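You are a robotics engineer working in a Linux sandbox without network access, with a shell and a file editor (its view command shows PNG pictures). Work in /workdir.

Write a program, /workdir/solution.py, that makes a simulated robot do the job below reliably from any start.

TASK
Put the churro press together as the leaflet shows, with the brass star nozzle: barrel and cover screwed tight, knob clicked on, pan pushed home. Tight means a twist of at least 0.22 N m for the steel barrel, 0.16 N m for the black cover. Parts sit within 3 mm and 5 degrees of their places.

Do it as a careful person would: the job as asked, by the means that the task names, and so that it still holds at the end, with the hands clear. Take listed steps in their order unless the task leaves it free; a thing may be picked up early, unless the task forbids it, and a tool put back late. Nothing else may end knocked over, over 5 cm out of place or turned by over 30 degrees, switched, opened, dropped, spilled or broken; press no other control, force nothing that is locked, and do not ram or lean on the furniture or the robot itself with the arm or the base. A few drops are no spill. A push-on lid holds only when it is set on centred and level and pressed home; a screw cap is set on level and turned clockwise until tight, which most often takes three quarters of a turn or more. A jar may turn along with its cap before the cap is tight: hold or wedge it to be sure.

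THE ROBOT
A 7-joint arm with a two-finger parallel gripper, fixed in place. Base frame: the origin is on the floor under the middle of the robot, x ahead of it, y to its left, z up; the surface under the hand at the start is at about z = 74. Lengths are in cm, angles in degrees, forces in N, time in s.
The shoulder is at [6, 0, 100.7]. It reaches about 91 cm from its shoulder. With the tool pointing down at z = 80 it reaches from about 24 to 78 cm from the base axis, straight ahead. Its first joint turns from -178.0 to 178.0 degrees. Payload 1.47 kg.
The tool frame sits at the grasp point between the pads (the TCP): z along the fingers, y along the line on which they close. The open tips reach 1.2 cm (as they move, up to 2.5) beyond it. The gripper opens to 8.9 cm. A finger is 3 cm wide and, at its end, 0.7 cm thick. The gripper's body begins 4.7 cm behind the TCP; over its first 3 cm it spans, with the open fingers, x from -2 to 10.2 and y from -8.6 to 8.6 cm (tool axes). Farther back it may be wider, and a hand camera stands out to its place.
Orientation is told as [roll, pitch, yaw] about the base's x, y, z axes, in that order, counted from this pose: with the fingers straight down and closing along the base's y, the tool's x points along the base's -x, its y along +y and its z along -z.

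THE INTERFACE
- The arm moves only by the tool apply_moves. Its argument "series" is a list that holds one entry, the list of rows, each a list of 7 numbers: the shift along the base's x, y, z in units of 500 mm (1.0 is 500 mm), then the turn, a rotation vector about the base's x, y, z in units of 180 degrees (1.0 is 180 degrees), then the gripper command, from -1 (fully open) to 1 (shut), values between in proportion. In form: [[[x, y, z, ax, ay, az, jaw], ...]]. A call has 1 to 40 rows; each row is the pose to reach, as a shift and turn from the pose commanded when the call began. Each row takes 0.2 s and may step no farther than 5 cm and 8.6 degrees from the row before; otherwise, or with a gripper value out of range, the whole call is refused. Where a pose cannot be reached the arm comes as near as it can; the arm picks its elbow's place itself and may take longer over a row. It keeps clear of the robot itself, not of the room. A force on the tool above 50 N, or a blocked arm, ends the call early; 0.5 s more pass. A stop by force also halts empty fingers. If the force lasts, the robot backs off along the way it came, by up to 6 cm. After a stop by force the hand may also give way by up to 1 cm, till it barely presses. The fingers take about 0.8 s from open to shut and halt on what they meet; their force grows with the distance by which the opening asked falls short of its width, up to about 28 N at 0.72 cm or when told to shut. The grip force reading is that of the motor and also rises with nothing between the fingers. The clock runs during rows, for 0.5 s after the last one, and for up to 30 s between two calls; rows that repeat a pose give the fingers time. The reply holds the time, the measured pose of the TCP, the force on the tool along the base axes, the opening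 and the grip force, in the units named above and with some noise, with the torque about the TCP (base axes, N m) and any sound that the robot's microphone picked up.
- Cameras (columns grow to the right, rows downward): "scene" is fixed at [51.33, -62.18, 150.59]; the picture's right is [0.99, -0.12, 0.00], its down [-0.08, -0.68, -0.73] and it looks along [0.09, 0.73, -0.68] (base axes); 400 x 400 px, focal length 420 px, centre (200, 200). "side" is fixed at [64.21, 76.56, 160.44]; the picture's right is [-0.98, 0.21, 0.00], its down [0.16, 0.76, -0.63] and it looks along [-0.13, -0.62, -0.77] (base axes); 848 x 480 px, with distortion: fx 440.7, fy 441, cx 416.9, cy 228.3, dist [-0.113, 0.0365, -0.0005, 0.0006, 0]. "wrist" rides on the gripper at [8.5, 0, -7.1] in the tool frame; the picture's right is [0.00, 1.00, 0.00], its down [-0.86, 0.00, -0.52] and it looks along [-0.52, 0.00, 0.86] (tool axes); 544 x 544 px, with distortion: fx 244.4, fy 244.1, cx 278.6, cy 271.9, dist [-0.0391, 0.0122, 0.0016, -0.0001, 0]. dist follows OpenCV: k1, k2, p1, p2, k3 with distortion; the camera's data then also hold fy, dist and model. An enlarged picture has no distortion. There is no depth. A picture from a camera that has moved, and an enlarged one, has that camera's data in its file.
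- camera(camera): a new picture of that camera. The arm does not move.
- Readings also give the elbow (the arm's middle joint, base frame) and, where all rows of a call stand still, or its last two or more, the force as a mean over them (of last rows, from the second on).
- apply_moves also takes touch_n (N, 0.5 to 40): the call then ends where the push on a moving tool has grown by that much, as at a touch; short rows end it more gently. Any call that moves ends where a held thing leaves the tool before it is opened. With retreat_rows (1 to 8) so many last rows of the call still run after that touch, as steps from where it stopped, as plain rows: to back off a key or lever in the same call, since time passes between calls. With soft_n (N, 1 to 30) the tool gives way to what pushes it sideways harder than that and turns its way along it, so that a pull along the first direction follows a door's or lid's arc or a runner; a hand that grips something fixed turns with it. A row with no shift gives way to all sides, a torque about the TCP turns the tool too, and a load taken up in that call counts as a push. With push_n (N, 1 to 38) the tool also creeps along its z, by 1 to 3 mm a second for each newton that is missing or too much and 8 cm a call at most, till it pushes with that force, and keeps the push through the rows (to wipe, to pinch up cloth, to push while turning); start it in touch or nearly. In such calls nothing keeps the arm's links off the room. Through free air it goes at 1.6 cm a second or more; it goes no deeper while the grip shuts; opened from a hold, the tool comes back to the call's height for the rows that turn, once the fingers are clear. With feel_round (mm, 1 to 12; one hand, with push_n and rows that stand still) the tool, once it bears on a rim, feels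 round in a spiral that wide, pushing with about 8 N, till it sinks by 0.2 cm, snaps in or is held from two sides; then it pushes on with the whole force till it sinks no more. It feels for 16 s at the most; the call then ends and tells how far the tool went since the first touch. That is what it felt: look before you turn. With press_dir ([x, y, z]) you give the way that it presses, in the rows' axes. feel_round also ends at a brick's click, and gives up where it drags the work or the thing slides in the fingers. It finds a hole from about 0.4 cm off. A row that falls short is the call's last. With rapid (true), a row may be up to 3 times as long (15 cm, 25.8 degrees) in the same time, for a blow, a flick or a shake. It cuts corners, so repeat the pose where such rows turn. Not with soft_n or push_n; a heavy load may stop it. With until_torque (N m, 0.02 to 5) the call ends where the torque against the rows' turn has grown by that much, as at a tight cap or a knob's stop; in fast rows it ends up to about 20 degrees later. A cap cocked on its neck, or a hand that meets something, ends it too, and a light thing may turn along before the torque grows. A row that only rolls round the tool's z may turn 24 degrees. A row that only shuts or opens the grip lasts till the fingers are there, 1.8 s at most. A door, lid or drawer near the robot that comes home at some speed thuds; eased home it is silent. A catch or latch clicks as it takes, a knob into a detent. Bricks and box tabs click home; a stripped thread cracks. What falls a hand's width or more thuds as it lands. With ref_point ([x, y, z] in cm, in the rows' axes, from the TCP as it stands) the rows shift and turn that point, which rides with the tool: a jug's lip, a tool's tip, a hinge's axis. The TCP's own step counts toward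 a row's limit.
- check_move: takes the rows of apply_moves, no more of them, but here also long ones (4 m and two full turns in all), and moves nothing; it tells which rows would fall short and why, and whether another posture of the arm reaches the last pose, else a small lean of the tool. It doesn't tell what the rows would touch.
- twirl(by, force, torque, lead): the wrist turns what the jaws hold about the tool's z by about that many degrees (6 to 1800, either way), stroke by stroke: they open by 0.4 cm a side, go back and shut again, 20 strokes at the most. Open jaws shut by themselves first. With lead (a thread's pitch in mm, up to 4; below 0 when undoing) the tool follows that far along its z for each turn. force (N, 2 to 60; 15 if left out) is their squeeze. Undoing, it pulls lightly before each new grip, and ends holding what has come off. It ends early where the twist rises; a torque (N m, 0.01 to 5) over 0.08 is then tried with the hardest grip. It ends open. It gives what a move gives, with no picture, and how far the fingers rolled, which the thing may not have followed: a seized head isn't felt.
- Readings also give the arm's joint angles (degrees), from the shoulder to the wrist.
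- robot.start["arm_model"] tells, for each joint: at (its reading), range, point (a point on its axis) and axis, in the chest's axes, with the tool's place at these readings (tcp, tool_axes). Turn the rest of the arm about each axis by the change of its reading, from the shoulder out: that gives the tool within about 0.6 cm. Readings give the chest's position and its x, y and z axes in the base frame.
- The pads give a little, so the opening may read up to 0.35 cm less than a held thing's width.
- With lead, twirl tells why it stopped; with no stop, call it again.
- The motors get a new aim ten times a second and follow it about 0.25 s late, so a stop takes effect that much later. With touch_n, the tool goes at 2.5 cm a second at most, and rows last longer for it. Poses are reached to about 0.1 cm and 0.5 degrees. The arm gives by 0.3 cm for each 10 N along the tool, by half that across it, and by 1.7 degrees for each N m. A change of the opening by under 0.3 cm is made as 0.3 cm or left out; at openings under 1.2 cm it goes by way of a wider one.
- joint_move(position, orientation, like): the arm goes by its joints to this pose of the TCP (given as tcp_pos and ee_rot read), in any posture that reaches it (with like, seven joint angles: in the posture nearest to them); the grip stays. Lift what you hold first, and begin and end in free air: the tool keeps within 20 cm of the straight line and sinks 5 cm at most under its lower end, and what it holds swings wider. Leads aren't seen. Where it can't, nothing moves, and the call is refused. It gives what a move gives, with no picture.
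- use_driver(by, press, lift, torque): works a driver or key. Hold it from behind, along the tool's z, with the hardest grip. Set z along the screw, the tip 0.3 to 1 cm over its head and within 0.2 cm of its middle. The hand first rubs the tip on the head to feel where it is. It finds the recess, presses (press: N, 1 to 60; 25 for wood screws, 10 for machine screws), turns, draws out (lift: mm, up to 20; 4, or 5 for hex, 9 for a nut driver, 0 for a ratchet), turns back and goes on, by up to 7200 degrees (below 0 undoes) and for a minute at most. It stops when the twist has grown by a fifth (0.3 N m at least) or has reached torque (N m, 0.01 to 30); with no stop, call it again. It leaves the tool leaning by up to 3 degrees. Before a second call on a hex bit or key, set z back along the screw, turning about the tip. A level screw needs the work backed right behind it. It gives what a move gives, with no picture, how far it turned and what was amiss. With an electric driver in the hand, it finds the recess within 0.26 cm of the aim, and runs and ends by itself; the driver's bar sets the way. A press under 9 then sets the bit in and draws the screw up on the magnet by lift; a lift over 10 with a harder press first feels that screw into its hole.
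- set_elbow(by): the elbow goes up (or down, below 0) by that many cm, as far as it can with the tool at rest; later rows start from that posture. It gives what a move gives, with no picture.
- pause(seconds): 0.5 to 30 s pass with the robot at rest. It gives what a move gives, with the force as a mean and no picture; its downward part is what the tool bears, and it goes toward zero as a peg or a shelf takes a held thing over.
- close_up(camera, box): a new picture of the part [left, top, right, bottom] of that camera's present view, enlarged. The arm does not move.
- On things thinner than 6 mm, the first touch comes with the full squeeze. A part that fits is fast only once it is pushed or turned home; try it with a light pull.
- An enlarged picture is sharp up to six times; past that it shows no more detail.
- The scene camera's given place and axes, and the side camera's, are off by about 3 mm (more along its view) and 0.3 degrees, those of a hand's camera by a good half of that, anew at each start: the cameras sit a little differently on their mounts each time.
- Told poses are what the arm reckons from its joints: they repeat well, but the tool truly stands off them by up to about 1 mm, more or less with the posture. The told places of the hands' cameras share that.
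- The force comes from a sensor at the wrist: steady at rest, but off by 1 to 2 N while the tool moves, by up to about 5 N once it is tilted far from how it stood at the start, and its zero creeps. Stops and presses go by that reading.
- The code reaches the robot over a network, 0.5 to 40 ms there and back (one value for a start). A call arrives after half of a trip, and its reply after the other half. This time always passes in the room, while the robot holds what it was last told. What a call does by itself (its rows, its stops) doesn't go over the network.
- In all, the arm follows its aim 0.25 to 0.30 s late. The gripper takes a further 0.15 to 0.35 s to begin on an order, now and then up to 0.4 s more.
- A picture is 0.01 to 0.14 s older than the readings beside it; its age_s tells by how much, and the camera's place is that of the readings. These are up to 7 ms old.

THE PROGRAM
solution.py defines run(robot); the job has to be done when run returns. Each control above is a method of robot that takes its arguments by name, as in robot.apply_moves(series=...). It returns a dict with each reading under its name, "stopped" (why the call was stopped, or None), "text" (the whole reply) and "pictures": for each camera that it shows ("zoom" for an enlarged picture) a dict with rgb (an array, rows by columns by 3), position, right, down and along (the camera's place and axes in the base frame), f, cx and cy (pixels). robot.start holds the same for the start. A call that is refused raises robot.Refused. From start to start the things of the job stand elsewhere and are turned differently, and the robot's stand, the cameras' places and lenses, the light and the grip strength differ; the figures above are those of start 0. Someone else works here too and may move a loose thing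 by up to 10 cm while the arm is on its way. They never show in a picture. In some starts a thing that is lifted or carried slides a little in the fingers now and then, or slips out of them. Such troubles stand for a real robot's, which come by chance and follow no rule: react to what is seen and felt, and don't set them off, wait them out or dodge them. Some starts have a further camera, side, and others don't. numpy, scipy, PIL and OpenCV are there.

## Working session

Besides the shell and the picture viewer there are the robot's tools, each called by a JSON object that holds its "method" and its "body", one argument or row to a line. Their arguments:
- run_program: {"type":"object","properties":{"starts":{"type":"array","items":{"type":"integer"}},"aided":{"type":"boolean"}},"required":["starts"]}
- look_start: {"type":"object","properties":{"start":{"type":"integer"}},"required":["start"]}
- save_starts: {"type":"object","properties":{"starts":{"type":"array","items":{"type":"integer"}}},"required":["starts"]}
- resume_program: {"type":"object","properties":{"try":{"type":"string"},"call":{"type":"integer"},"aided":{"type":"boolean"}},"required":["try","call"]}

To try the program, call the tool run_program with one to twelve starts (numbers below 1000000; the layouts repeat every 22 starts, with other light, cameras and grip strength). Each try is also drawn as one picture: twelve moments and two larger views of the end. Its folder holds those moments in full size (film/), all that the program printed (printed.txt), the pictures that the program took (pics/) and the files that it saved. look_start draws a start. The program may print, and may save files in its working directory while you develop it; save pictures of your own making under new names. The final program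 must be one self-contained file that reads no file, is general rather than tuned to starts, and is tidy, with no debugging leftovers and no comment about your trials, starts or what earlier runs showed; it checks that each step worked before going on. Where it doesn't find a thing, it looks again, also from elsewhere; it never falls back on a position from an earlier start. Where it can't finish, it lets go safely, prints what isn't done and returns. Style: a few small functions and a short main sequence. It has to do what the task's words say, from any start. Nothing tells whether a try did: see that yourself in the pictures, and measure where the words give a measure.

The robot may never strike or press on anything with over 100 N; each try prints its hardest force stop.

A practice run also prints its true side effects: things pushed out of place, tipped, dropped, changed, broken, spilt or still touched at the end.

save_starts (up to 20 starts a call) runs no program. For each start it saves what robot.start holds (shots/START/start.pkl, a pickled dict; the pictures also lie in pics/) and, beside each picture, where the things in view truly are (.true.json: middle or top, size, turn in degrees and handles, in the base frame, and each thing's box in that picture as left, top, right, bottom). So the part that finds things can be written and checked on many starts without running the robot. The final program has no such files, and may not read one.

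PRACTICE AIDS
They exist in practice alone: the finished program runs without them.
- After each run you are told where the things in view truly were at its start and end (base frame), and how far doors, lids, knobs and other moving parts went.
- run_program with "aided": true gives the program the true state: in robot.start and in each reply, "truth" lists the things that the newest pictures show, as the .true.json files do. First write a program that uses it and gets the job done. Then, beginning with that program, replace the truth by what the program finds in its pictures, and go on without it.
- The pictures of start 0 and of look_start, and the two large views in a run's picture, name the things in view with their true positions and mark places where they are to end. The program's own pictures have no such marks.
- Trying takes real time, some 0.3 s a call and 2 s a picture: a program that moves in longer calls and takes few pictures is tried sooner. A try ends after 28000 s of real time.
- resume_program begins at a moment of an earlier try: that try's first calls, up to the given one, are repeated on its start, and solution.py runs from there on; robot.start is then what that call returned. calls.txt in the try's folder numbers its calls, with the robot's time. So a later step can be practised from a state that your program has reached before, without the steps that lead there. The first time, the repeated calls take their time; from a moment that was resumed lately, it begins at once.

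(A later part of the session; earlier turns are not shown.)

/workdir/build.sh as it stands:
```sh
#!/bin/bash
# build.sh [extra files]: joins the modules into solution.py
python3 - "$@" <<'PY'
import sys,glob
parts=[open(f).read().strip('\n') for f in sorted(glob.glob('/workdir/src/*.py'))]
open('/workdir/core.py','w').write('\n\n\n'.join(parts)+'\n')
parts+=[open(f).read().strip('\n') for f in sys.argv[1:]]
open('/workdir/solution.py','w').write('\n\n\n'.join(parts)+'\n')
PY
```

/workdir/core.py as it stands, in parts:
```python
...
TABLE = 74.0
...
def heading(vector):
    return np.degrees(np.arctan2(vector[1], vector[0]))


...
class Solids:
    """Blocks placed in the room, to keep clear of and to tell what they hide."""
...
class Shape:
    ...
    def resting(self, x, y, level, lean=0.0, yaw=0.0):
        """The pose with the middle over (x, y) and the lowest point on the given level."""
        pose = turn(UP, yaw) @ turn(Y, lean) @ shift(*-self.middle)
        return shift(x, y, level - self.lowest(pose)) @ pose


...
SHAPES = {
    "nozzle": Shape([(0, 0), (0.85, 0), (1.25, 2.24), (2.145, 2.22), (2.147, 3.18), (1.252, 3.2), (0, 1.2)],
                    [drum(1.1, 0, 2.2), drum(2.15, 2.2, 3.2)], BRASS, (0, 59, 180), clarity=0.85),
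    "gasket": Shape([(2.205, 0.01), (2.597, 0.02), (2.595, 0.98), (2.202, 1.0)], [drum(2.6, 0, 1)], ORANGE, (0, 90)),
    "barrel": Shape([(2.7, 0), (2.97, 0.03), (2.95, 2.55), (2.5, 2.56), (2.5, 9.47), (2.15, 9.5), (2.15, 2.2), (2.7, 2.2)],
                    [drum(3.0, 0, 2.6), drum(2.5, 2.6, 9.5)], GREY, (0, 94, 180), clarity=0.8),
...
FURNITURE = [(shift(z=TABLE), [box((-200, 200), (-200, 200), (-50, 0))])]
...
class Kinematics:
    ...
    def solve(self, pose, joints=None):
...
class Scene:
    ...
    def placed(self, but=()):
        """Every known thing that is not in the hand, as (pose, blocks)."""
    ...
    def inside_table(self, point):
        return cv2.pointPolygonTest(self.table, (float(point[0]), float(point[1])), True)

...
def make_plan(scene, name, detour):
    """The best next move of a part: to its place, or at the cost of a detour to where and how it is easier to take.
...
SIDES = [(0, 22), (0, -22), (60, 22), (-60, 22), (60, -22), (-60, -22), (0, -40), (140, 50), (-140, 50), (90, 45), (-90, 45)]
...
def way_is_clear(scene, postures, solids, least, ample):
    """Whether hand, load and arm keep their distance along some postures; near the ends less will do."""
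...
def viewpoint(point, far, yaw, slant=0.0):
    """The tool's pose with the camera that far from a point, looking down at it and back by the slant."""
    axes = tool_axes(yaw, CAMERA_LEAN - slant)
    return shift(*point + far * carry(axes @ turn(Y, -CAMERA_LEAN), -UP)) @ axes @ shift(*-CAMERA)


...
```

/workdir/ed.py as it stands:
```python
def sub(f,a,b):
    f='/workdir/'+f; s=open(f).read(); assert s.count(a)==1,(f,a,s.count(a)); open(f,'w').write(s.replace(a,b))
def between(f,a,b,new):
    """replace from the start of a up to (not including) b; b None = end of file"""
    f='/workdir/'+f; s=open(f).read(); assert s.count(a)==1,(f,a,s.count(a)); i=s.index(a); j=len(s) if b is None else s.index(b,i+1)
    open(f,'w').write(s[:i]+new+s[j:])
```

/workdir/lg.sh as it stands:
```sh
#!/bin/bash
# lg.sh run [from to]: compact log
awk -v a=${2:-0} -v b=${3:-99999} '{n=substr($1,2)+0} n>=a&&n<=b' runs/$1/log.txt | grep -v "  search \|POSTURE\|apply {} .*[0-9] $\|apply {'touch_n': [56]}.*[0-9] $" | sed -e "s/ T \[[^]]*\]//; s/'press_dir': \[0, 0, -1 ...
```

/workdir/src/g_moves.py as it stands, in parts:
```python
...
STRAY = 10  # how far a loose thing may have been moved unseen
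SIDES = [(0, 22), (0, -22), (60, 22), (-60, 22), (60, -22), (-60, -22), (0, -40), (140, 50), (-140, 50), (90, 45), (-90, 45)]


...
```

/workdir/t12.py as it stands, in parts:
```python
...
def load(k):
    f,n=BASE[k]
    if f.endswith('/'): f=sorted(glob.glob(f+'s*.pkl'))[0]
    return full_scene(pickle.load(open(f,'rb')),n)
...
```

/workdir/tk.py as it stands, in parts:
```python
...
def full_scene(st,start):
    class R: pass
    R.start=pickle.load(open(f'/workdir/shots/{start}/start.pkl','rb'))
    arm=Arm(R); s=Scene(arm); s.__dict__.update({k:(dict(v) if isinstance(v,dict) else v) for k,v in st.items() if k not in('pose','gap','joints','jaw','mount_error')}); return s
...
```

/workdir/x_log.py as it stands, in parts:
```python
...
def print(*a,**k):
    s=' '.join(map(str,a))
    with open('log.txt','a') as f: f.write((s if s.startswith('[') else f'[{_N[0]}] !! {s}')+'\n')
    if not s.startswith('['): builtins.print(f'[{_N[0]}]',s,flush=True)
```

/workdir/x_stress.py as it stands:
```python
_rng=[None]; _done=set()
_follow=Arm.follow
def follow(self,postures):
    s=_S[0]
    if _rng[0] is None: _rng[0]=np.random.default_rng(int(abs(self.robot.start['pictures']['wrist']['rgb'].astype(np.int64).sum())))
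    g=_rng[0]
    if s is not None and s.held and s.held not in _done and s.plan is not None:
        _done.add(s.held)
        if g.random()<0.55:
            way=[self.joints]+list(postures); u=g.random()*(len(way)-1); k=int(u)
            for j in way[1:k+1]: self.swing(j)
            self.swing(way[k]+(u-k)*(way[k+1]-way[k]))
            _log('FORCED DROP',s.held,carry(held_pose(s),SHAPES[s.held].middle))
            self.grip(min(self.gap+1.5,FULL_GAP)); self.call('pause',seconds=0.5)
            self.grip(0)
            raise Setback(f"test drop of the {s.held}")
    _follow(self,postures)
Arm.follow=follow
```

View /workdir/runs/054_start62/film.png

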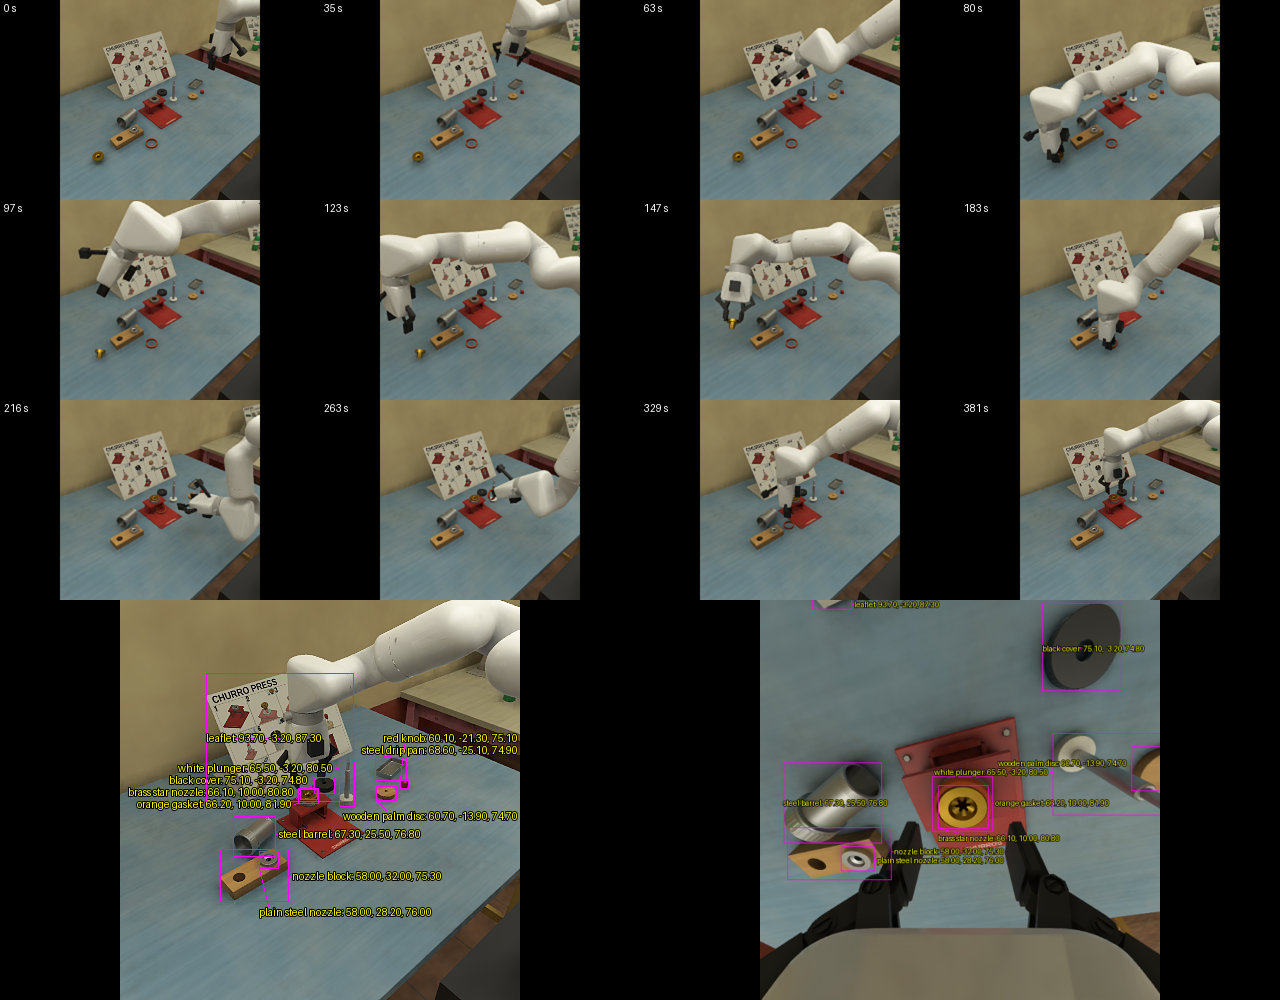

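```bash
cd /workdir && cat tk.py && ./build.sh && cat > t14.py <<'E'
from tk import *
import glob
f=sorted(glob.glob('runs/052_start72/s*.pkl'))[0]
s=full_scene(pickle.load(open(f,'rb')),72)
print(s.table.reshape(-1,2).round(0).tolist(), s.stand[:2,3])
s.loose={}
def nviews(point):
    n=0
    for aside,slant in SIDES:
        tool=viewpoint(point,30,heading(point)+aside,slant)
        if np.hypot(*tool[:2,3])>30:
            j=s.arm.kinematics.solve(tool)
            if j is not None and way_is_clear(s,[j,j],Solids(FURNITURE+s.placed()),2,0): n+=1
    return n
def row(x):
    out=f'{x:3} '
    for y in range(-60,61,8):
        p=np.array([x,y,75.]); 
        s.loose={'cover':SHAPES['cover'].resting(x,y,TABLE)}
        pl=make_plan(s,'cover',8)
        s.loose={}
        out+=f"{nviews(p):2}{'F' if pl.final else 'd' if pl.hold is not None else '-'}{' ' if s.inside_table(p)>0 else '*'}"
    return out
with Pool(2) as P:
    for l in P.imap(row,range(14,92,6)): print(l,flush=True)
E
time python3 t14.py
```

```text
from td import *
def full_scene(st,start):
    class R: pass
    R.start=pickle.load(open(f'/workdir/shots/{start}/start.pkl','rb'))
    arm=Arm(R); s=Scene(arm); s.__dict__.update({k:(dict(v) if isinstance(v,dict) else v) for k,v in st.items() if k not in('pose','gap','joints','jaw','mount_error')}); return s
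def describe(p):
    a,b=p.start@p.hold,p.goal@p.hold
    f=lambda t:f"lean {tilt(t@FINGERS_DOWN):.0f} cam {heading(np.cross(t[:3,1],-UP)):.0f}"
    return f"cost {p.cost:.1f} {'FINAL' if p.final else 'table'} pick[{f(a)}] put[{f(b)}] tilt {tilt(p.goal):.0f} tcp {p.hold[:3,3].round(1)} open {p.opening:.1f}"
def one(f):
    d=pickle.load(open(f,'rb')); name=d['name']; st=int(f.split('/')[3][9:]); s=full_scene(d['closeups'][0]['state'],st); s.shunned=[]
    p=pickle.load(open(f.replace('drop_','fit_'),'rb')); sh=SHAPES[name]
    if sh.two_faced and tilt(p)>90: p=p@about(sh.middle,turn(X,180))
    flat,off=s.laid_flat(name,p); s.loose[name]=flat if off<0.3 else shift(z=max(0,TABLE-sh.lowest(p)))@p
    t0=time.time()
    try: r=describe(make_plan(s,name,6))
    except Setback as e: r='XXXX '+str(e)
    return f"{st:2} {name:7} at {carry(inverse(s.stand),carry(p,sh.middle)).round(1)} t{tilt(p):.0f} off {off:.2f} {r} {time.time()-t0:.0f}s"
if __name__=='__main__':
    with Pool(2) as P:
        for l in P.imap(one,[f for f in FILES if len(sys.argv)<2 or any(k in f for k in sys.argv[1:])]): print(l,flush=True)
[[111.0, 48.0], [111.0, 56.0], [111.0, 58.0], [111.0, 59.0], [80.0, 70.0], [80.0, 70.0], [46.0, 70.0], [24.0, 70.0], [22.0, 70.0], [21.0, 69.0], [21.0, 69.0], [21.0, 68.0], [21.0, 19.0], [21.0, -12.0], [21.0, -55.0], [33.0, -60.0], [47.0, -60.0], [54.0, -60.0], [72.0, -60.0], [78.0, -60.0], [80.0, -60.0], [83.0, -60.0], [84.0, -60.0], [111.0, -34.0], [111.0, -33.0], [111.0, -32.0]] [65.883  5.109]
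 14 10F*11F*10F* 9F* 5F* 0d* 0d* 0d* 0d* 0d* 0d* 5F* 9F*10F*11F*10F*
 20 10F*11F* 9F* 9F* 7F* 5F* 0d* 0d* 0d* 0d* 5F* 7F* 9F* 9F*11F*10F*
 26 11F*10F  9F  9F  7F  5F  5d  1d  1d  5d  5F  7F  9F  9F 10F 11F 
 32 11F*10F 10F  9F  9F  7F  7F  5F  5F  7F  7F  9F  9F 10F 10F 11F 
 38 10F*11F 10F  9F  9F  9F  9F  7F  7F  9F  9F  9F  9F 10F 11F 10F 
 44  6F*11F 11F 10F  9F  9F  9F  9F  9F  9F  9F  9F 10F 11F 11F  6F 
 50  6d*10F 11F 11F 10F  9F  9F  9F  9F  9F  9F 10F 11F 11F 10F  6d 
 56  6d* 6d 11F 11F 11F 10F 10F  9F  9F 10F 10F 11F 11F 11F  6d  6d 
 62  5d* 6d  6F 11F 11F 11F 11F 10F 10- 11F 11F 11F 11F  6F  6d  5d 
 68  3d* 5d  6d  6F 10F 11F 11F 11F 11- 11F 11F 10F  6F  6d  5d  2d 
 74  2-* 3d  5d  6d  6d  6F  9F 11F 11F  9F  6F  6d  6d  5d  3d  2- 
 80  2-* 2-  3d  5d  6d  6d  6d  6d  6d  6d  6d  6d  5d  2d  2-  2- 
 86  1-* 2-  2-  2d  4d  5d  6-  6-  6-  6-  5-  4-  2d  2-  2-  1- 
real	5m17.075s
user	10m25.355s
sys	0m0.105s
```

```bash
cd /workdir && python3 - <<'E'
from ed import *
sub('src/g_moves.py','''SIDES = [(0, 22), (0, -22), (60, 22), (-60, 22), (60, -22), (-60, -22), (0, -40), (140, 50), (-140, 50), (90, 45), (-90, 45)]
''','''# Views of a thing: degrees round it, counted from the far side, and the slant.
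SIDES = [(0, 22), (0, -22), (60, 22), (-60, 22), (60, -22), (-60, -22), (0, -40), (140, 50), (-140, 50),
         (90, 45), (-90, 45), (40, 45), (-40, 45)]
''')
E
./build.sh; sed -e 's/range(14,92,6)/(22,26)/; s/range(-60,61,8)/range(-16,17,4)/' t14.py > t15.py; time python3 t15.py
```

```text
[[111.0, 48.0], [111.0, 56.0], [111.0, 58.0], [111.0, 59.0], [80.0, 70.0], [80.0, 70.0], [46.0, 70.0], [24.0, 70.0], [22.0, 70.0], [21.0, 69.0], [21.0, 69.0], [21.0, 68.0], [21.0, 19.0], [21.0, -12.0], [21.0, -55.0], [33.0, -60.0], [47.0, -60.0], [54.0, -60.0], [72.0, -60.0], [78.0, -60.0], [80.0, -60.0], [83.0, -60.0], [84.0, -60.0], [111.0, -34.0], [111.0, -33.0], [111.0, -32.0]] [65.883  5.109]
 22  3d  2d  2d  2d  2d  2d  2d  2d  3d 
 26  7F  7d  3d  3d  2d  3d  3d  7d  7F 
real	5m23.138s
user	8m4.504s
sys	0m0.099s
```

```bash
cd /workdir && cp -r src src_v54 && ./build.sh x_log.py x_stress.py
```

```text
(no output)
```

{"method": "run_program", "body": {
  "starts": [74,75,76,77,78,79,80,81,82,83,84,85]
}}

```text
start 74: the program ran to its end; ended at 998 s after 498 calls; force stops 0; side effects: none; picture: runs/055_start74/film.png
truly, at the start (base frame, cm): brass star nozzle middle [65.1, 14.1, 76.2], turned 178.0 degrees; orange gasket middle [79.4, 1.1, 74.5], turned 22.0 degrees; white plunger middle [69.4, -17.3, 80.5], turned 110.0 degrees; wooden palm disc middle [54.9, 25.0, 74.7], turned 86.0 degrees; steel drip pan middle [67.7, 0.9, 74.9], turned 100.0 degrees; steel barrel middle [78.6, 39.1, 76.8], turned 149.0 degrees; black cover middle [49.3, 10.7, 74.8], turned -110.0 degrees; red knob middle [55.1, -12.9, 75.1], turned -88.0 degrees
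truly, at the end (base frame, cm): brass star nozzle middle [70.9, 15.0, 80.8], turned -166.0 degrees; orange gasket middle [71.0, 15.0, 81.9], turned -25.0 degrees; white plunger middle [71.0, 15.0, 88.9], turned 140.0 degrees; wooden palm disc middle [71.1, 15.0, 93.6], turned 102.0 degrees; steel drip pan middle [69.0, 15.0, 75.5], turned -90.0 degrees; steel barrel middle [71.0, 15.0, 85.1], turned -160.0 degrees; black cover middle [71.0, 15.0, 89.6], turned -154.0 degrees; red knob middle [71.0, 15.0, 95.5], turned -59.0 degrees; plain steel nozzle middle [63.0, 33.2, 76.0], turned -90.0 degrees; nozzle block middle [63.0, 37.0, 75.3], turned -90.0 degrees
[262] Setback: test drop of the cover.
[498] The churro press is put together.

start 75: the program ran to its end; ended at 2034 s after 1174 calls; force stops 0; side effects: ch cover on the floor; picture: runs/055_start75/film.png
truly, at the start (base frame, cm): brass star nozzle middle [65.4, 10.5, 75.5], turned 11.0 degrees; orange gasket middle [68.7, 2.2, 74.5], turned 171.0 degrees; white plunger middle [74.4, -24.7, 80.5], turned -177.0 degrees; wooden palm disc middle [54.8, 0.6, 74.7], turned -64.0 degrees; steel drip pan middle [43.6, -4.7, 74.9], turned -56.0 degrees; steel barrel middle [68.8, 57.8, 76.8], turned -172.0 degrees; black cover middle [75.6, 11.8, 74.8], turned -100.0 degrees; red knob middle [48.1, -18.5, 75.1], turned 109.0 degrees
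truly, at the end (base frame, cm): brass star nozzle middle [66.0, 19.9, 80.8], turned 171.0 degrees; orange gasket middle [66.0, 19.9, 81.9], turned 114.0 degrees; white plunger middle [66.1, 20.0, 88.9], turned 173.0 degrees; wooden palm disc middle [54.8, 0.6, 74.7], turned -64.0 degrees; steel drip pan middle [43.6, -4.7, 74.9], turned -56.0 degrees; steel barrel middle [66.0, 20.0, 85.1], turned 76.0 degrees; black cover middle [-121.4, 80.9, 2.9], turned -25.0 degrees; red knob middle [48.1, -18.5, 75.1], turned 109.0 degrees; plain steel nozzle middle [58.9, 38.2, 76.0], turned -86.0 degrees; nozzle block middle [58.7, 42.0, 75.3], turned -88.0 degrees
[48] Setback: the arm was stopped on its way: the held thing left the tool; the commanded pose is now the measured one.
[109] Setback: test drop of the gasket.
[199] Setback: test drop of the barrel.
[318] Setback: test drop of the plunger.
[351] Setback: the plunger has slipped.
[428] Setback: test drop of the cover.
[644] Setback: the cover is nowhere to be seen.
[904] Setback: the cover is nowhere to be seen.
[1168] Setback: the cover is nowhere to be seen.
[1174] Not done: cover, disc, knob, pan.

start 76: the program ran to its end; ended at 985 s after 521 calls; force stops 0; side effects: none; picture: runs/055_start76/film.png
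truly, at the start (base frame, cm): brass star nozzle middle [55.5, 11.0, 76.2], turned 86.0 degrees; orange gasket middle [72.4, 36.3, 74.5], turned 148.0 degrees; white plunger middle [65.3, -4.4, 80.5], turned 19.0 degrees; wooden palm disc middle [71.9, -20.8, 74.7], turned 170.0 degrees; steel drip pan middle [54.1, -15.2, 74.9], turned -16.0 degrees; steel barrel middle [63.8, 49.0, 76.8], turned -165.0 degrees; black cover middle [45.6, 0.7, 74.8], turned 17.0 degrees; red knob middle [47.1, 10.2, 75.1], turned 38.0 degrees
truly, at the end (base frame, cm): brass star nozzle middle [66.0, 10.0, 80.8], turned 89.0 degrees; orange gasket middle [66.1, 10.0, 81.9], turned 51.0 degrees; white plunger middle [66.1, 10.0, 88.9], turned 35.0 degrees; wooden palm disc middle [66.1, 10.0, 93.6], turned -160.0 degrees; steel drip pan middle [64.0, 9.9, 75.5], turned 90.0 degrees; steel barrel middle [66.0, 10.0, 85.1], turned -170.0 degrees; black cover middle [66.0, 10.0, 89.6], turned 13.0 degrees; red knob middle [66.1, 10.0, 95.5], turned 45.0 degrees; plain steel nozzle middle [58.0, 28.2, 76.0], turned -90.0 degrees; nozzle block middle [58.0, 32.0, 75.3], turned -90.0 degrees
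[85] Setback: test drop of the gasket.
[229] Setback: test drop of the plunger.
[294] Setback: test drop of the cover.
[435] Setback: test drop of the knob.
[521] The churro press is put together.

start 77: the program ran to its end; ended at 1294 s after 745 calls; force stops 0; side effects: none; picture: runs/055_start77/film.png
truly, at the start (base frame, cm): brass star nozzle middle [48.6, 34.3, 75.6], turned 25.0 degrees; orange gasket middle [76.1, 18.6, 74.5], turned -154.0 degrees; white plunger middle [62.5, -17.9, 80.5], turned -118.0 degrees; wooden palm disc middle [43.4, 1.7, 74.7], turned -170.0 degrees; steel drip pan middle [67.2, -25.9, 74.9], turned 98.0 degrees; steel barrel middle [72.0, 34.7, 76.8], turned 105.0 degrees; black cover middle [65.6, -5.1, 74.8], turned 107.0 degrees; red knob middle [77.0, -2.4, 75.1], turned -104.0 degrees
truly, at the end (base frame, cm): brass star nozzle middle [64.6, 9.1, 76.1], turned 6.0 degrees; orange gasket middle [76.1, 18.6, 74.5], turned -154.0 degrees; white plunger middle [62.5, -17.9, 80.5], turned -118.0 degrees; wooden palm disc middle [43.4, 1.7, 74.7], turned -170.0 degrees; steel drip pan middle [67.2, -25.9, 74.9], turned 98.0 degrees; steel barrel middle [72.0, 34.7, 76.8], turned 105.0 degrees; black cover middle [65.6, -5.1, 74.8], turned 107.0 degrees; red knob middle [77.0, -2.4, 75.1], turned -104.0 degrees; plain steel nozzle middle [58.0, 28.2, 76.0], turned -90.0 degrees; nozzle block middle [58.0, 32.0, 75.3], turned -90.0 degrees
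[49] Setback: test drop of the nozzle.
[234] Setback: the nozzle is nowhere to be seen.
[485] Setback: the nozzle is nowhere to be seen.
[740] Setback: the nozzle is nowhere to be seen.
[745] Not done: nozzle, gasket, barrel, plunger, cover, disc, knob, pan.

start 78: the program ran to its end; ended at 1041 s after 538 calls; force stops 0; side effects: none; picture: runs/055_start78/film.png
truly, at the start (base frame, cm): brass star nozzle middle [81.3, 26.4, 75.6], turned 179.0 degrees; orange gasket middle [46.6, 6.3, 74.5], turned -65.0 degrees; white plunger middle [71.2, 19.9, 80.5], turned 155.0 degrees; wooden palm disc middle [44.4, -7.3, 74.7], turned 4.0 degrees; steel drip pan middle [70.7, -30.0, 74.9], turned -179.0 degrees; steel barrel middle [51.1, 35.6, 76.8], turned 97.0 degrees; black cover middle [71.6, -17.2, 74.8], turned 143.0 degrees; red knob middle [57.1, -21.1, 75.1], turned 10.0 degrees; nozzle block middle [58.0, 22.0, 75.3], turned -90.0 degrees; plain steel nozzle middle [58.0, 18.2, 76.0], turned -90.0 degrees
truly, at the end (base frame, cm): brass star nozzle middle [66.0, 0.0, 80.8], turned 149.0 degrees; orange gasket middle [66.0, 0.0, 81.9], turned -127.0 degrees; white plunger middle [66.0, 0.0, 88.9], turned 144.0 degrees; wooden palm disc middle [66.0, 0.0, 93.6], turned 19.0 degrees; steel drip pan middle [64.0, 0.1, 75.5], turned -90.0 degrees; steel barrel middle [66.0, 0.0, 85.1], turned 166.0 degrees; black cover middle [66.0, 0.0, 89.6], turned 164.0 degrees; red knob middle [66.0, 0.0, 95.5], turned 4.0 degrees; plain steel nozzle middle [58.0, 18.2, 76.0], turned -90.0 degrees; nozzle block middle [58.0, 22.0, 75.3], turned -90.0 degrees
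[93] Setback: test drop of the gasket.
[336] Setback: test drop of the knob.
[447] Setback: test drop of the pan.
[538] The churro press is put together.

start 79: the program ran to its end; ended at 1252 s after 675 calls; force stops 0; side effects: none; picture: runs/055_start79/film.png
truly, at the start (base frame, cm): brass star nozzle middle [42.9, 9.8, 75.6], turned -113.0 degrees; orange gasket middle [57.9, -2.4, 74.5], turned 171.0 degrees; white plunger middle [80.8, 11.1, 80.5], turned -83.0 degrees; wooden palm disc middle [61.1, -30.5, 74.7], turned 72.0 degrees; steel drip pan middle [68.8, -6.8, 74.9], turned 16.0 degrees; steel barrel middle [61.1, 49.7, 76.8], turned -169.0 degrees; black cover middle [59.9, -15.7, 74.8], turned 89.0 degrees; red knob middle [60.4, -9.7, 75.1], turned 30.0 degrees
truly, at the end (base frame, cm): brass star nozzle middle [66.0, 10.0, 80.8], turned -114.0 degrees; orange gasket middle [66.1, 10.0, 81.9], turned 149.0 degrees; white plunger middle [66.0, 10.0, 88.9], turned -113.0 degrees; wooden palm disc middle [66.0, 10.1, 93.6], turned 87.0 degrees; steel drip pan middle [64.0, 10.1, 75.5], turned -90.0 degrees; steel barrel middle [66.0, 10.0, 85.1], turned -47.0 degrees; black cover middle [66.0, 10.0, 89.6], turned 2.0 degrees; red knob middle [66.0, 10.0, 95.5], turned 61.0 degrees; plain steel nozzle middle [58.0, 28.2, 76.0], turned -91.0 degrees; nozzle block middle [58.1, 32.0, 75.3], turned -91.0 degrees
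[77] Setback: test drop of the gasket.
[157] Setback: test drop of the barrel.
[222] Setback: test drop of the plunger.
[335] Setback: test drop of the cover.
[373] Setback: the arm was stopped on its way: the held thing left the tool; the commanded pose is now the measured one.
[606] Setback: the pan does not go between the rails.
[609] Setback: the arm was stopped on its way: the held thing left the tool; the commanded pose is now the measured one.
[675] The churro press is put together.

start 80: the program ran to its end; ended at 1440 s after 802 calls; force stops 0; side effects: none; picture: runs/055_start80/film.png
truly, at the start (base frame, cm): brass star nozzle middle [83.7, 32.0, 75.6], turned -26.0 degrees; orange gasket middle [78.8, 7.0, 74.5], turned -43.0 degrees; white plunger middle [63.0, -5.9, 80.5], turned 143.0 degrees; wooden palm disc middle [75.4, -5.0, 74.7], turned 34.0 degrees; steel drip pan middle [70.4, -19.4, 74.9], turned 60.0 degrees; steel barrel middle [38.3, 15.6, 76.8], turned 19.0 degrees; black cover middle [55.3, -23.1, 74.8], turned -94.0 degrees; red knob middle [49.1, 1.7, 75.1], turned 9.0 degrees; plain steel nozzle middle [58.0, 28.2, 76.0], turned -90.0 degrees; nozzle block middle [58.0, 32.0, 75.3], turned -90.0 degrees
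truly, at the end (base frame, cm): brass star nozzle middle [66.0, 10.0, 80.8], turned -136.0 degrees; orange gasket middle [66.0, 10.1, 81.9], turned 134.0 degrees; white plunger middle [66.0, 10.0, 88.9], turned 65.0 degrees; wooden palm disc middle [66.1, 9.9, 93.6], turned 30.0 degrees; steel drip pan middle [64.0, 9.9, 75.5], turned -90.0 degrees; steel barrel middle [66.0, 10.0, 85.1], turned 100.0 degrees; black cover middle [66.0, 10.0, 89.6], turned -32.0 degrees; red knob middle [66.0, 10.0, 95.5], turned -1.0 degrees; plain steel nozzle middle [58.0, 28.2, 76.0], turned -90.0 degrees; nozzle block middle [58.0, 32.0, 75.3], turned -90.0 degrees
[50] Setback: test drop of the nozzle.
[75] Setback: the nozzle is not where it was.
[196] Setback: the arm was stopped on its way: the held thing left the tool; the commanded pose is now the measured one.
[287] Setback: test drop of the barrel.
[395] Setback: test drop of the plunger.
[496] Setback: test drop of the cover.
[596] Setback: test drop of the disc.
[740] Setback: the pan does not go home.
[802] The churro press is put together.

start 81: the program ran to its end; ended at 1449 s after 803 calls; force stops 0; side effects: none; picture: runs/055_start81/film.png
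truly, at the start (base frame, cm): brass star nozzle middle [67.2, 34.0, 75.6], turned 180.0 degrees; orange gasket middle [45.2, 10.0, 74.5], turned -122.0 degrees; white plunger middle [46.3, -20.7, 80.5], turned -60.0 degrees; wooden palm disc middle [61.9, -20.2, 74.7], turned 79.0 degrees; steel drip pan middle [75.4, -17.6, 74.9], turned -62.0 degrees; steel barrel middle [76.0, 43.4, 76.8], turned 4.0 degrees; black cover middle [47.6, 0.5, 74.8], turned -73.0 degrees; red knob middle [52.6, -19.2, 75.1], turned -70.0 degrees; plain steel nozzle middle [58.0, 28.2, 76.0], turned -90.0 degrees; nozzle block middle [58.0, 32.0, 75.3], turned -90.0 degrees
truly, at the end (base frame, cm): brass star nozzle middle [66.0, 9.9, 80.8], turned 160.0 degrees; orange gasket middle [66.0, 9.9, 81.9], turned -128.0 degrees; white plunger middle [66.0, 10.0, 88.9], turned 141.0 degrees; wooden palm disc middle [66.0, 10.0, 93.6], turned 111.0 degrees; steel drip pan middle [64.0, 9.9, 75.5], turned 90.0 degrees; steel barrel middle [66.0, 10.0, 85.1], turned -60.0 degrees; black cover middle [66.0, 10.0, 89.6], turned -170.0 degrees; red knob middle [66.0, 10.0, 95.5], turned -36.0 degrees; plain steel nozzle middle [58.0, 28.2, 76.0], turned -90.0 degrees; nozzle block middle [58.0, 32.0, 75.3], turned -90.0 degrees
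[127] Setback: test drop of the barrel.
[273] Setback: test drop of the plunger.
[339] Setback: test drop of the cover.
[450] Setback: test drop of the disc.
[518] Setback: test drop of the knob.
[711] Setback: test drop of the pan.
[803] The churro press is put together.

start 82: the program ran to its end; ended at 1225 s after 682 calls; force stops 0; side effects: none; picture: runs/055_start82/film.png
truly, at the start (base frame, cm): brass star nozzle middle [56.1, 44.9, 75.6], turned -13.0 degrees; orange gasket middle [72.9, 24.6, 74.5], turned -45.0 degrees; white plunger middle [66.7, -4.7, 80.5], turned 97.0 degrees; wooden palm disc middle [79.3, -2.5, 74.7], turned 91.0 degrees; steel drip pan middle [74.6, -18.8, 74.9], turned -68.0 degrees; steel barrel middle [69.0, 35.0, 76.8], turned 168.0 degrees; black cover middle [52.2, 0.1, 74.8], turned -173.0 degrees; red knob middle [76.2, 6.5, 75.1], turned -143.0 degrees; plain steel nozzle middle [58.0, 28.2, 76.0], turned -90.0 degrees
truly, at the end (base frame, cm): brass star nozzle middle [66.0, 10.0, 80.8], turned -42.0 degrees; orange gasket middle [66.0, 10.0, 81.9], turned -56.0 degrees; white plunger middle [66.1, 10.0, 88.9], turned -23.0 degrees; wooden palm disc middle [66.1, 10.0, 93.6], turned 70.0 degrees; steel drip pan middle [64.0, 10.0, 75.5], turned -90.0 degrees; steel barrel middle [66.0, 10.0, 85.1], turned 6.0 degrees; black cover middle [66.0, 10.0, 89.6], turned -115.0 degrees; red knob middle [66.1, 10.0, 95.5], turned -133.0 degrees; plain steel nozzle middle [58.0, 28.2, 76.0], turned -90.0 degrees; nozzle block middle [57.9, 31.9, 75.3], turned -90.0 degrees
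[90] Setback: test drop of the gasket.
[181] Setback: test drop of the barrel.
[291] Setback: test drop of the plunger.
[397] Setback: test drop of the cover.
[454] Setback: the disc is not where it was.
[545] Setback: test drop of the knob.
[682] The churro press is put together.

start 83: the program ran to its end; ended at 1043 s after 540 calls; force stops 0; side effects: none; picture: runs/055_start83/film.png
truly, at the start (base frame, cm): brass star nozzle middle [69.8, 27.0, 75.6], turned -98.0 degrees; orange gasket middle [64.7, -11.8, 74.5], turned 163.0 degrees; white plunger middle [78.8, 15.6, 80.5], turned 121.0 degrees; wooden palm disc middle [51.6, -7.2, 74.7], turned -78.0 degrees; steel drip pan middle [66.4, -35.9, 74.9], turned 160.0 degrees; steel barrel middle [65.3, 42.0, 76.8], turned -177.0 degrees; black cover middle [76.2, -12.3, 74.8], turned 89.0 degrees; red knob middle [76.2, 9.2, 75.1], turned -175.0 degrees; plain steel nozzle middle [58.0, 23.2, 76.0], turned -90.0 degrees; nozzle block middle [58.0, 27.0, 75.3], turned -90.0 degrees
truly, at the end (base frame, cm): brass star nozzle middle [66.0, 5.0, 80.8], turned -14.0 degrees; orange gasket middle [66.1, 5.0, 81.9], turned -178.0 degrees; white plunger middle [66.0, 5.0, 88.9], turned 106.0 degrees; wooden palm disc middle [66.0, 4.9, 93.6], turned 44.0 degrees; steel drip pan middle [64.0, 5.0, 75.5], turned -90.0 degrees; steel barrel middle [66.0, 5.0, 85.1], turned -156.0 degrees; black cover middle [66.0, 5.0, 89.6], turned 107.0 degrees; red knob middle [66.0, 5.0, 95.5], turned -161.0 degrees; plain steel nozzle middle [58.0, 23.2, 76.0], turned -90.0 degrees; nozzle block middle [58.0, 27.0, 75.3], turned -90.0 degrees
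[55] Setback: test drop of the nozzle.
[170] Setback: test drop of the barrel.
[345] Setback: test drop of the disc.
[457] Setback: test drop of the pan.
[540] The churro press is put together.

start 84: the program ran to its end; ended at 1435 s after 778 calls; force stops 0; side effects: none; picture: runs/055_start84/film.png
truly, at the start (base frame, cm): brass star nozzle middle [55.2, 47.2, 75.6], turned 29.0 degrees; orange gasket middle [48.5, 26.0, 74.5], turned 117.0 degrees; white plunger middle [65.5, -3.2, 80.5], turned -177.0 degrees; wooden palm disc middle [60.7, -13.9, 74.7], turned 80.0 degrees; steel drip pan middle [68.6, -25.1, 74.9], turned 13.0 degrees; steel barrel middle [67.3, 25.5, 76.8], turned -70.0 degrees; black cover middle [75.1, -3.2, 74.8], turned 4.0 degrees; red knob middle [60.1, -21.3, 75.1], turned 106.0 degrees; plain steel nozzle middle [58.0, 28.2, 76.0], turned -90.0 degrees; nozzle block middle [58.0, 32.0, 75.3], turned -90.0 degrees
truly, at the end (base frame, cm): brass star nozzle middle [66.0, 10.0, 80.8], turned -1.0 degrees; orange gasket middle [66.1, 10.0, 81.9], turned 65.0 degrees; white plunger middle [66.0, 9.9, 88.9], turned -156.0 degrees; wooden palm disc middle [66.1, 10.0, 93.6], turned 63.0 degrees; steel drip pan middle [64.0, 10.0, 75.5], turned 90.0 degrees; steel barrel middle [66.0, 10.0, 85.1], turned 132.0 degrees; black cover middle [66.0, 10.0, 89.6], turned -134.0 degrees; red knob middle [66.0, 9.9, 95.5], turned 109.0 degrees; plain steel nozzle middle [58.0, 28.2, 76.0], turned -90.0 degrees; nozzle block middle [58.0, 32.0, 75.3], turned -90.0 degrees
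[81] Setback: test drop of the gasket.
[154] Setback: test drop of the barrel.
[189] Setback: the barrel is not where it was.
[247] Setback: the barrel is not where it was.
[286] Setback: the barrel is not where it was.
[440] Setback: test drop of the plunger.
[532] Setback: test drop of the disc.
[595] Setback: test drop of the knob.
[712] Setback: test drop of the pan.
[778] The churro press is put together.

start 85: the program ran to its end; ended at 1482 s after 814 calls; force stops 0; side effects: none; picture: runs/055_start85/film.png
truly, at the start (base frame, cm): brass star nozzle middle [56.9, 9.9, 76.2], turned -11.0 degrees; orange gasket middle [78.6, 7.6, 74.5], turned 69.0 degrees; white plunger middle [60.8, -18.0, 80.5], turned -100.0 degrees; wooden palm disc middle [63.5, -8.8, 74.7], turned 154.0 degrees; steel drip pan middle [72.6, -20.8, 74.9], turned -157.0 degrees; steel barrel middle [69.5, 22.0, 76.8], turned -93.0 degrees; black cover middle [44.6, -19.6, 74.8], turned 129.0 degrees; red knob middle [63.1, -24.0, 75.1], turned -122.0 degrees
truly, at the end (base frame, cm): brass star nozzle middle [66.0, 5.0, 80.8], turned 178.0 degrees; orange gasket middle [66.0, 5.0, 81.9], turned 26.0 degrees; white plunger middle [66.0, 5.0, 88.9], turned -92.0 degrees; wooden palm disc middle [66.0, 4.9, 93.6], turned -131.0 degrees; steel drip pan middle [64.0, 5.0, 75.5], turned -90.0 degrees; steel barrel middle [66.0, 5.0, 85.1], turned -34.0 degrees; black cover middle [66.0, 5.0, 89.6], turned -119.0 degrees; red knob middle [66.0, 5.0, 95.5], turned -75.0 degrees; plain steel nozzle middle [58.0, 23.2, 76.0], turned -90.0 degrees; nozzle block middle [58.0, 27.0, 75.3], turned -90.0 degrees
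[49] Setback: test drop of the nozzle.
[233] Setback: the arm was stopped on its way: the held thing left the tool; the commanded pose is now the measured one.
[265] Setback: the arm was stopped on its way: the held thing left the tool; the commanded pose is now the measured one.
[388] Setback: test drop of the plunger.
[421] Setback: the arm was stopped on its way: the held thing left the tool; the commanded pose is now the measured one.
[441] Setback: no clear way for the arm.
[519] Setback: the plunger has slipped.
[557] Setback: the arm was stopped on its way: the held thing left the tool; the commanded pose is now the measured one.
[695] Setback: test drop of the disc.
[814] The churro press is put together.
```

```bash
cd /workdir && ./lg.sh 055_start77 30 240; ./lg.sh 055_start75 405 470; ls runs/055_start77 | head -80 | tr '\n' ' '
```

```text
[34] inspect nozzle 0.51 mid [48.39 34.37 75.6 ] tilt 0 moved [ 0.06 0.08 -0. ] was 0
[34] PLAN nozzle cost 1.7 final True from [48.39 34.37 74. ] tilt 0 pick[lean 0 cam 30] put[lean 0 cam 15] goal [65.89 10.07 79.19] tcp [ 0. -0. 4.74] open 5.9
[38] measure nozzle 1.05 at [48.42 34.38 74. ] d [ 0.03 0.01 -0. ] turn [ 0. -0. 0.07]
[43] apply {'touch_n': 15} [48.5 34.37 81.74] F [ 0.2 -0.2 -1. ] gap 4.24 27.9 
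[43] == fit nozzle cpu 19 t 73.1
[46] FORCED DROP nozzle [62.17 9.03 86.19]
[48] pause {'seconds': 0.5} [62.13 9.04 89.24] F [ 0.4 -0.1 0. ] gap 5.76 0.2 
[49] !! Setback: test drop of the nozzle.
[50] pause {'seconds': 1.5} [62.13 9.04 89.24] F [0.3 0. 0. ] gap 0.0 22.9 
[50] == move nozzle cpu 19 t 83.2
[86] STOCK {'nozzle': None}
[100] STUDY nozzle 0.05 spot [65.72 9.1 76.15] mid [64.72 8.31 76.59] tilt 81 low 0.58 off 1.15 views 3
[112] STOCK {'nozzle': None}
[123] STUDY nozzle 0.04 spot [65.89 10.07 80.79] mid [65.83 10.17 81.75] tilt 147 low 5.26 off 6.98 views 3
[127] STOCK {'nozzle': None}
[138] STUDY nozzle 0.07 spot [65.9 6.57 81.5 ] mid [66.23 10.09 81.17] tilt 154 low 4.80 off 6.08 views 3
[142] STOCK {'nozzle': None}
[153] STUDY nozzle 0.04 spot [65.88 13.57 81.5 ] mid [66.32 11.18 82.48] tilt 64 low 6.83 off 6.49 views 3
[165] STOCK {'nozzle': None}
[177] STUDY nozzle 0.12 spot [63.25 7.25 76.2 ] mid [63.77 9.49 77.35] tilt 46 low 1.63 off 1.76 views 3
[182] STOCK {'nozzle': None}
[192] STUDY nozzle 0.11 spot [57.47 23.73 75.55] mid [57.61 26.01 76.13] tilt 113 low -0.47 off 2.25 views 3
[197] STOCK {'nozzle': None}
[208] STUDY nozzle 0.09 spot [59.01 35.8 75.55] mid [58.75 34.21 75.99] tilt 107 low -0.53 off 1.98 views 3
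[214] STOCK {'nozzle': None}
[222] STUDY nozzle 0.05 spot [43.8 3.62 75.6 ] mid [43.79 1.84 75.5 ] tilt 175 low -0.27 off 0.33 views 3
[226] STOCK {'nozzle': None}
[234] STUDY nozzle 0.03 spot [43.81 0.32 75.6 ] mid [44. 1.61 76. ] tilt 23 low 0.20 off 1.37 views 3
[234] !! Setback: the nozzle is nowhere to be seen.
[235] pause {'seconds': 1.5} [45.82 -3.15 95.03] F [0.6 0.2 0.2] gap 8.88 0.0 
[235] == move nozzle cpu 83 t 374.3
[407] inspect cover 0.62 mid [75.56 11.8 74.85] tilt 0 moved [ 0.1 0.38 -0. ] was 0
[407] PLAN cover cost 2.4 final True from [75.56 11.8 74. ] tilt 0 pick[lean 0 cam -60] put[lean 0 cam -16] goal [66.02 19.95 89.35] tcp [ 0. -0. 2.3] open 7.4
[416] measure cover 1.00 at [75.64 11.86 74. ] d [ 0.08 0.06 -0. ] 
[421] apply {'touch_n': 15} [75.62 11.82 79.29] F [ 0.2 -0.1 -0.4] gap 5.71 27.9 
[421] == fit cover cpu 88 t 751.9
[425] FORCED DROP cover [62.16 21.1 98.42]
[426] apply {} [62.21 21.09 99.92] F [ 0.3 -0.1 0.1] gap 7.17 0.1 heard: thud
[427] pause {'seconds': 0.5} [62.21 21.09 99.92] F [ 0.3 -0.3 0. ] gap 7.17 0.1 heard: thud, thud
[428] !! Setback: test drop of the cover.
[429] pause {'seconds': 1.5} [62.21 21.08 99.92] F [ 0.3 -0.2 0.1] gap 0.0 21.9 
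[429] == move cover cpu 88 t 763.1
[437] STOCK {'cover': None}
[445] STUDY cover 0.00 spot [31.79 8.41 76.89] mid [28.71 6.88 78.66] tilt 74 low 1.66 off 2.23 views 3
[449] STOCK {'cover': None}
[457] STUDY cover 0.00 spot [33.01 2.58 76.89] mid [36.06 -0.05 79.76] tilt 106 low 2.75 off 3.32 views 3
[467] STOCK {'cover': None}
calls.txt film film.png i034.pkl i034_nozzle.jpg log.txt m015.pkl m015_stand.jpg m018.pkl m018_stand.jpg m021.pkl m021_stand.jpg m024.pkl m024_stand.jpg m029.pkl m029_stand.jpg m038.pkl m038_nozzle.jpg o004.pkl o007.pkl o011.pkl o033.pkl o054.pkl o057.pkl o062.pkl o066.pkl o070.pkl o074.pkl o078.pkl o082.pkl o086.pkl o106.pkl o112.pkl o127.pkl o142.pkl o165.pkl o182.pkl o197.pkl o214.pkl o226.pkl o238.pkl o241.pkl o245.pkl o249.pkl o252.pkl o257.pkl o261.pkl o264.pkl o268.pkl o271.pkl o274.pkl o278.pkl o282.pkl o286.pkl o291.pkl o295.pkl o298.pkl o302.pkl o306.pkl o322.pkl o344.pkl o359.pkl o382.pkl o404.pkl o420.pkl o433.pkl o449.pkl o463.pkl o474.pkl o491.pkl o494.pkl o498.pkl o502.pkl o505.pkl o510.pkl o514.pkl o517.pkl o521.pkl o524.pkl o527.pkl 
```

View /workdir/runs/055_start77/film.png

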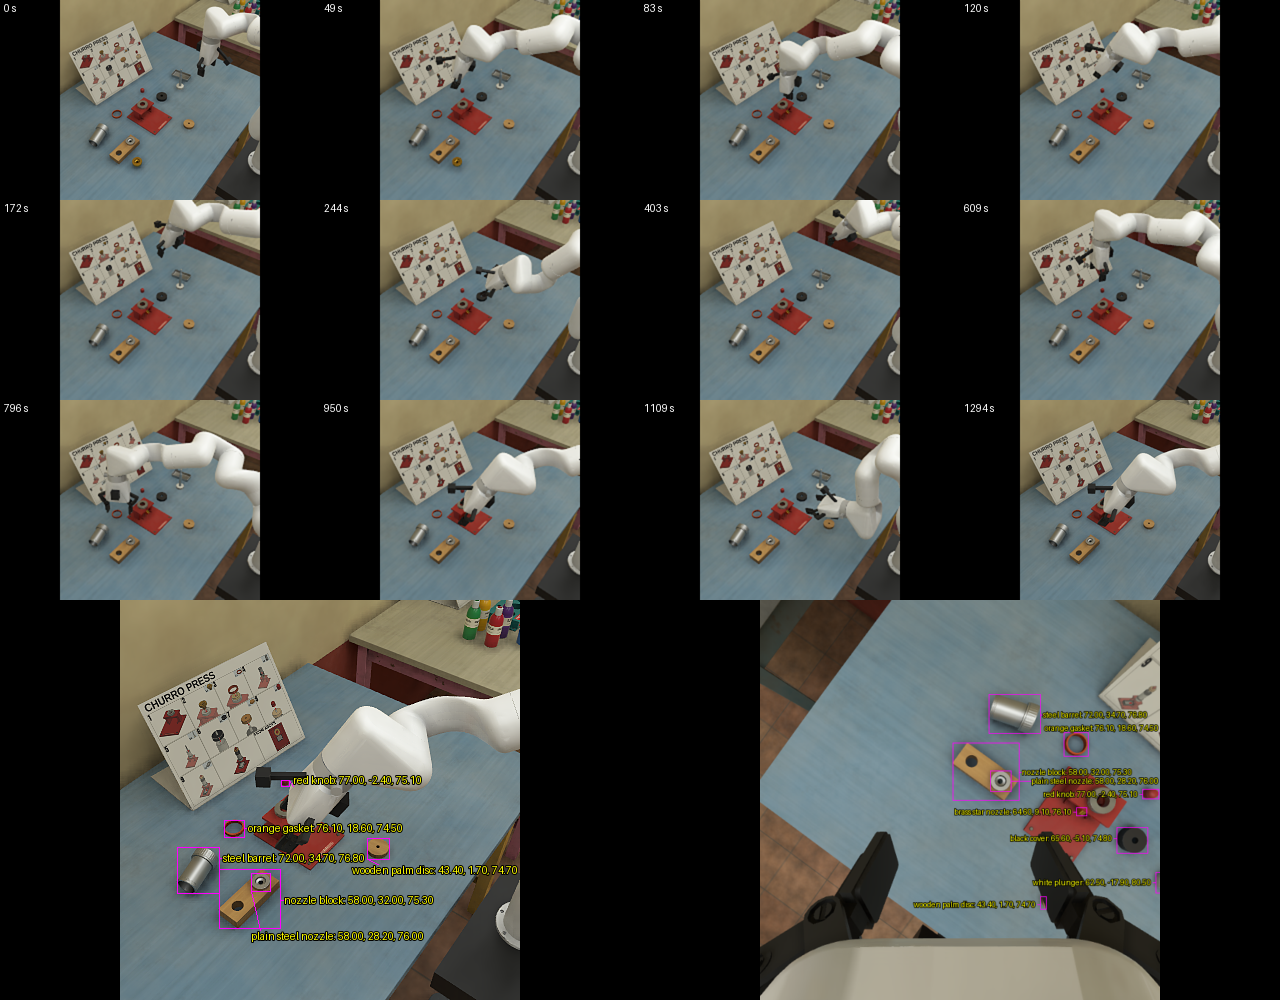

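```bash
cd /workdir && python3 -c "
import cv2,numpy as np
cv2.imwrite('v/a.jpg',np.vstack([cv2.imread(f'runs/055_start77/r{n}_nozzle.jpg') for n in (100,177)]))"; grep STUDY runs/055_start77/log.txt | cut -c1-150 | tail -22; cat td.py | head -40
```

```text
[317]   STUDY nozzle 0.06 spot [65.89 10.07 80.79] mid [65.55  9.88 81.  ] tilt 153 low 4.62 off 5.97 views 3
[339]   STUDY nozzle 0.07 spot [65.89 10.07 76.  ] mid [63.76 10.07 78.43] tilt 41 low 2.66 off 3.11 views 3
[355]   STUDY nozzle 0.06 spot [65.9   6.57 81.5 ] mid [66.26 10.09 81.22] tilt 151 low 4.80 off 6.28 views 3
[370]   STUDY nozzle 0.05 spot [65.88 13.57 81.5 ] mid [65.75 10.47 81.46] tilt 26 low 5.65 off 6.15 views 3
[394]   STUDY nozzle 0.12 spot [65.03  8.68 76.15] mid [63.32  8.9  77.7 ] tilt 50 low 2.01 off 1.96 views 3
[416]   STUDY nozzle 0.13 spot [63.31  7.25 76.2 ] mid [63.2   8.83 77.94] tilt 47 low 2.22 off 2.34 views 3
[428]   STUDY nozzle 0.04 spot [45.13  2.03 75.6 ] mid [43.83  1.86 75.69] tilt 175 low -0.06 off 0.29 views 3
[444]   STUDY nozzle 0.04 spot [57.   35.81 75.55] mid [57.47 37.35 76.72] tilt 72 low 0.88 off 1.58 views 3
[457]   STUDY nozzle 0.02 spot [45.41 -0.04 75.6 ] mid [43.76  1.46 75.4 ] tilt 12 low -0.35 off 0.74 views 3
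[470]   STUDY nozzle 0.16 spot [59.14 35.72 75.55] mid [58.78 35.91 76.27] tilt 109 low -0.28 off 2.28 views 3
[485]   STUDY nozzle 0.04 spot [61.42 36.83 75.55] mid [58.03 37.16 77.46] tilt 74 low 1.57 off 2.39 views 3
[570]   STUDY nozzle 0.06 spot [65.89 10.07 80.79] mid [66.48  9.66 80.2 ] tilt 130 low 3.54 off 6.21 views 3
[592]   STUDY nozzle 0.06 spot [65.89 10.07 76.  ] mid [63.66 10.09 78.19] tilt 47 low 2.47 off 2.57 views 3
[608]   STUDY nozzle 0.05 spot [65.9   6.57 81.5 ] mid [65.92 10.06 81.95] tilt 155 low 5.60 off 6.83 views 3
[623]   STUDY nozzle 0.05 spot [65.88 13.57 81.5 ] mid [65.72 10.46 81.39] tilt 25 low 5.58 off 6.08 views 3
[647]   STUDY nozzle 0.12 spot [65.05  8.68 76.15] mid [63.27  8.94 77.74] tilt 50 low 2.06 off 2.01 views 3
[669]   STUDY nozzle 0.11 spot [63.23  7.24 76.2 ] mid [63.7   9.38 77.41] tilt 47 low 1.70 off 1.82 views 3
[684]   STUDY nozzle 0.12 spot [57.59 23.72 75.55] mid [58.35 26.02 76.05] tilt 112 low -0.52 off 2.15 views 3
[697]   STUDY nozzle 0.04 spot [45.16  2.04 75.6 ] mid [43.77  1.96 75.59] tilt 173 low -0.26 off 0.36 views 3
[709]   STUDY nozzle 0.04 spot [45.36 -0.31 75.6 ] mid [43.76  1.9  75.45] tilt 171 low -0.44 off 0.53 views 3
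[725]   STUDY nozzle 0.09 spot [56.57 34.89 75.55] mid [58.87 33.99 76.1 ] tilt 102 low -0.34 off 1.92 views 3
[740]   STUDY nozzle 0.07 spot [56.98 37.2  75.55] mid [57.1  37.31 76.4 ] tilt 110 low -0.17 off 2.44 views 3
from dev import *
import sys
from multiprocessing import Pool
def scene_of(st):
    class A: pose=st['pose']; gap=st['gap']
    s=Scene(A); s.__dict__.update({k:v for k,v in st.items() if k not in('pose','gap','joints','jaw')}); return s
def view_of(d): return View(np.float32(d['image']),d['camera'],d['focal'],d['centre'],d['white'])
FILES=sorted(glob.glob('/workdir/runs/03[5-9]*/drop_*.pkl'),key=lambda f:f.split('drop_')[1]+f)
def err(name,pose,t):
    tl=tilt(pose); tt=t['tilt']
    if name in('gasket','disc'): tl,tt=min(tl,180-tl),min(tt,180-tt)
    return carry(pose,SHAPES[name].middle)-t['centre'],tl-tt
def one(f):
    d=pickle.load(open(f,'rb')); name,t=d['name'],d['truth']; out=f"{f.split('/')[3][9:]:>2} {name:7} z{t['centre'][2]} t{t['tilt']:<3}"
    for o in d['overviews'][-2:]:
        s=scene_of(o['state']); v=view_of(o); v.hand=s.hand()
        g=[x for on in (False,True) for x in s.search(v,name,on)]
        good=[sc for sc,p in g if np.linalg.norm(err(name,p,t)[0][:2])<2.5]; bad=[sc for sc,p in g if np.linalg.norm(err(name,p,t)[0][:2])>=2.5]
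        out+=f" ov {max(good,default=0):.2f}/{max(bad,default=0):.2f}"
    for c in d['closeups']:
        s=scene_of(c['state']); v=view_of(c); s.close_up=lambda *a:v
        sc,p=s.inspect(name,SHAPES[name].resting(*t['centre'][:2],TABLE)); e,a=err(name,p,t)
        out+=f" | {sc:.2f} e{np.linalg.norm(e):.1f} a{a:+.0f}"
    return out
if __name__=='__main__':
    with Pool(2) as P:
        for l in P.imap(one,FILES): print(l)
```

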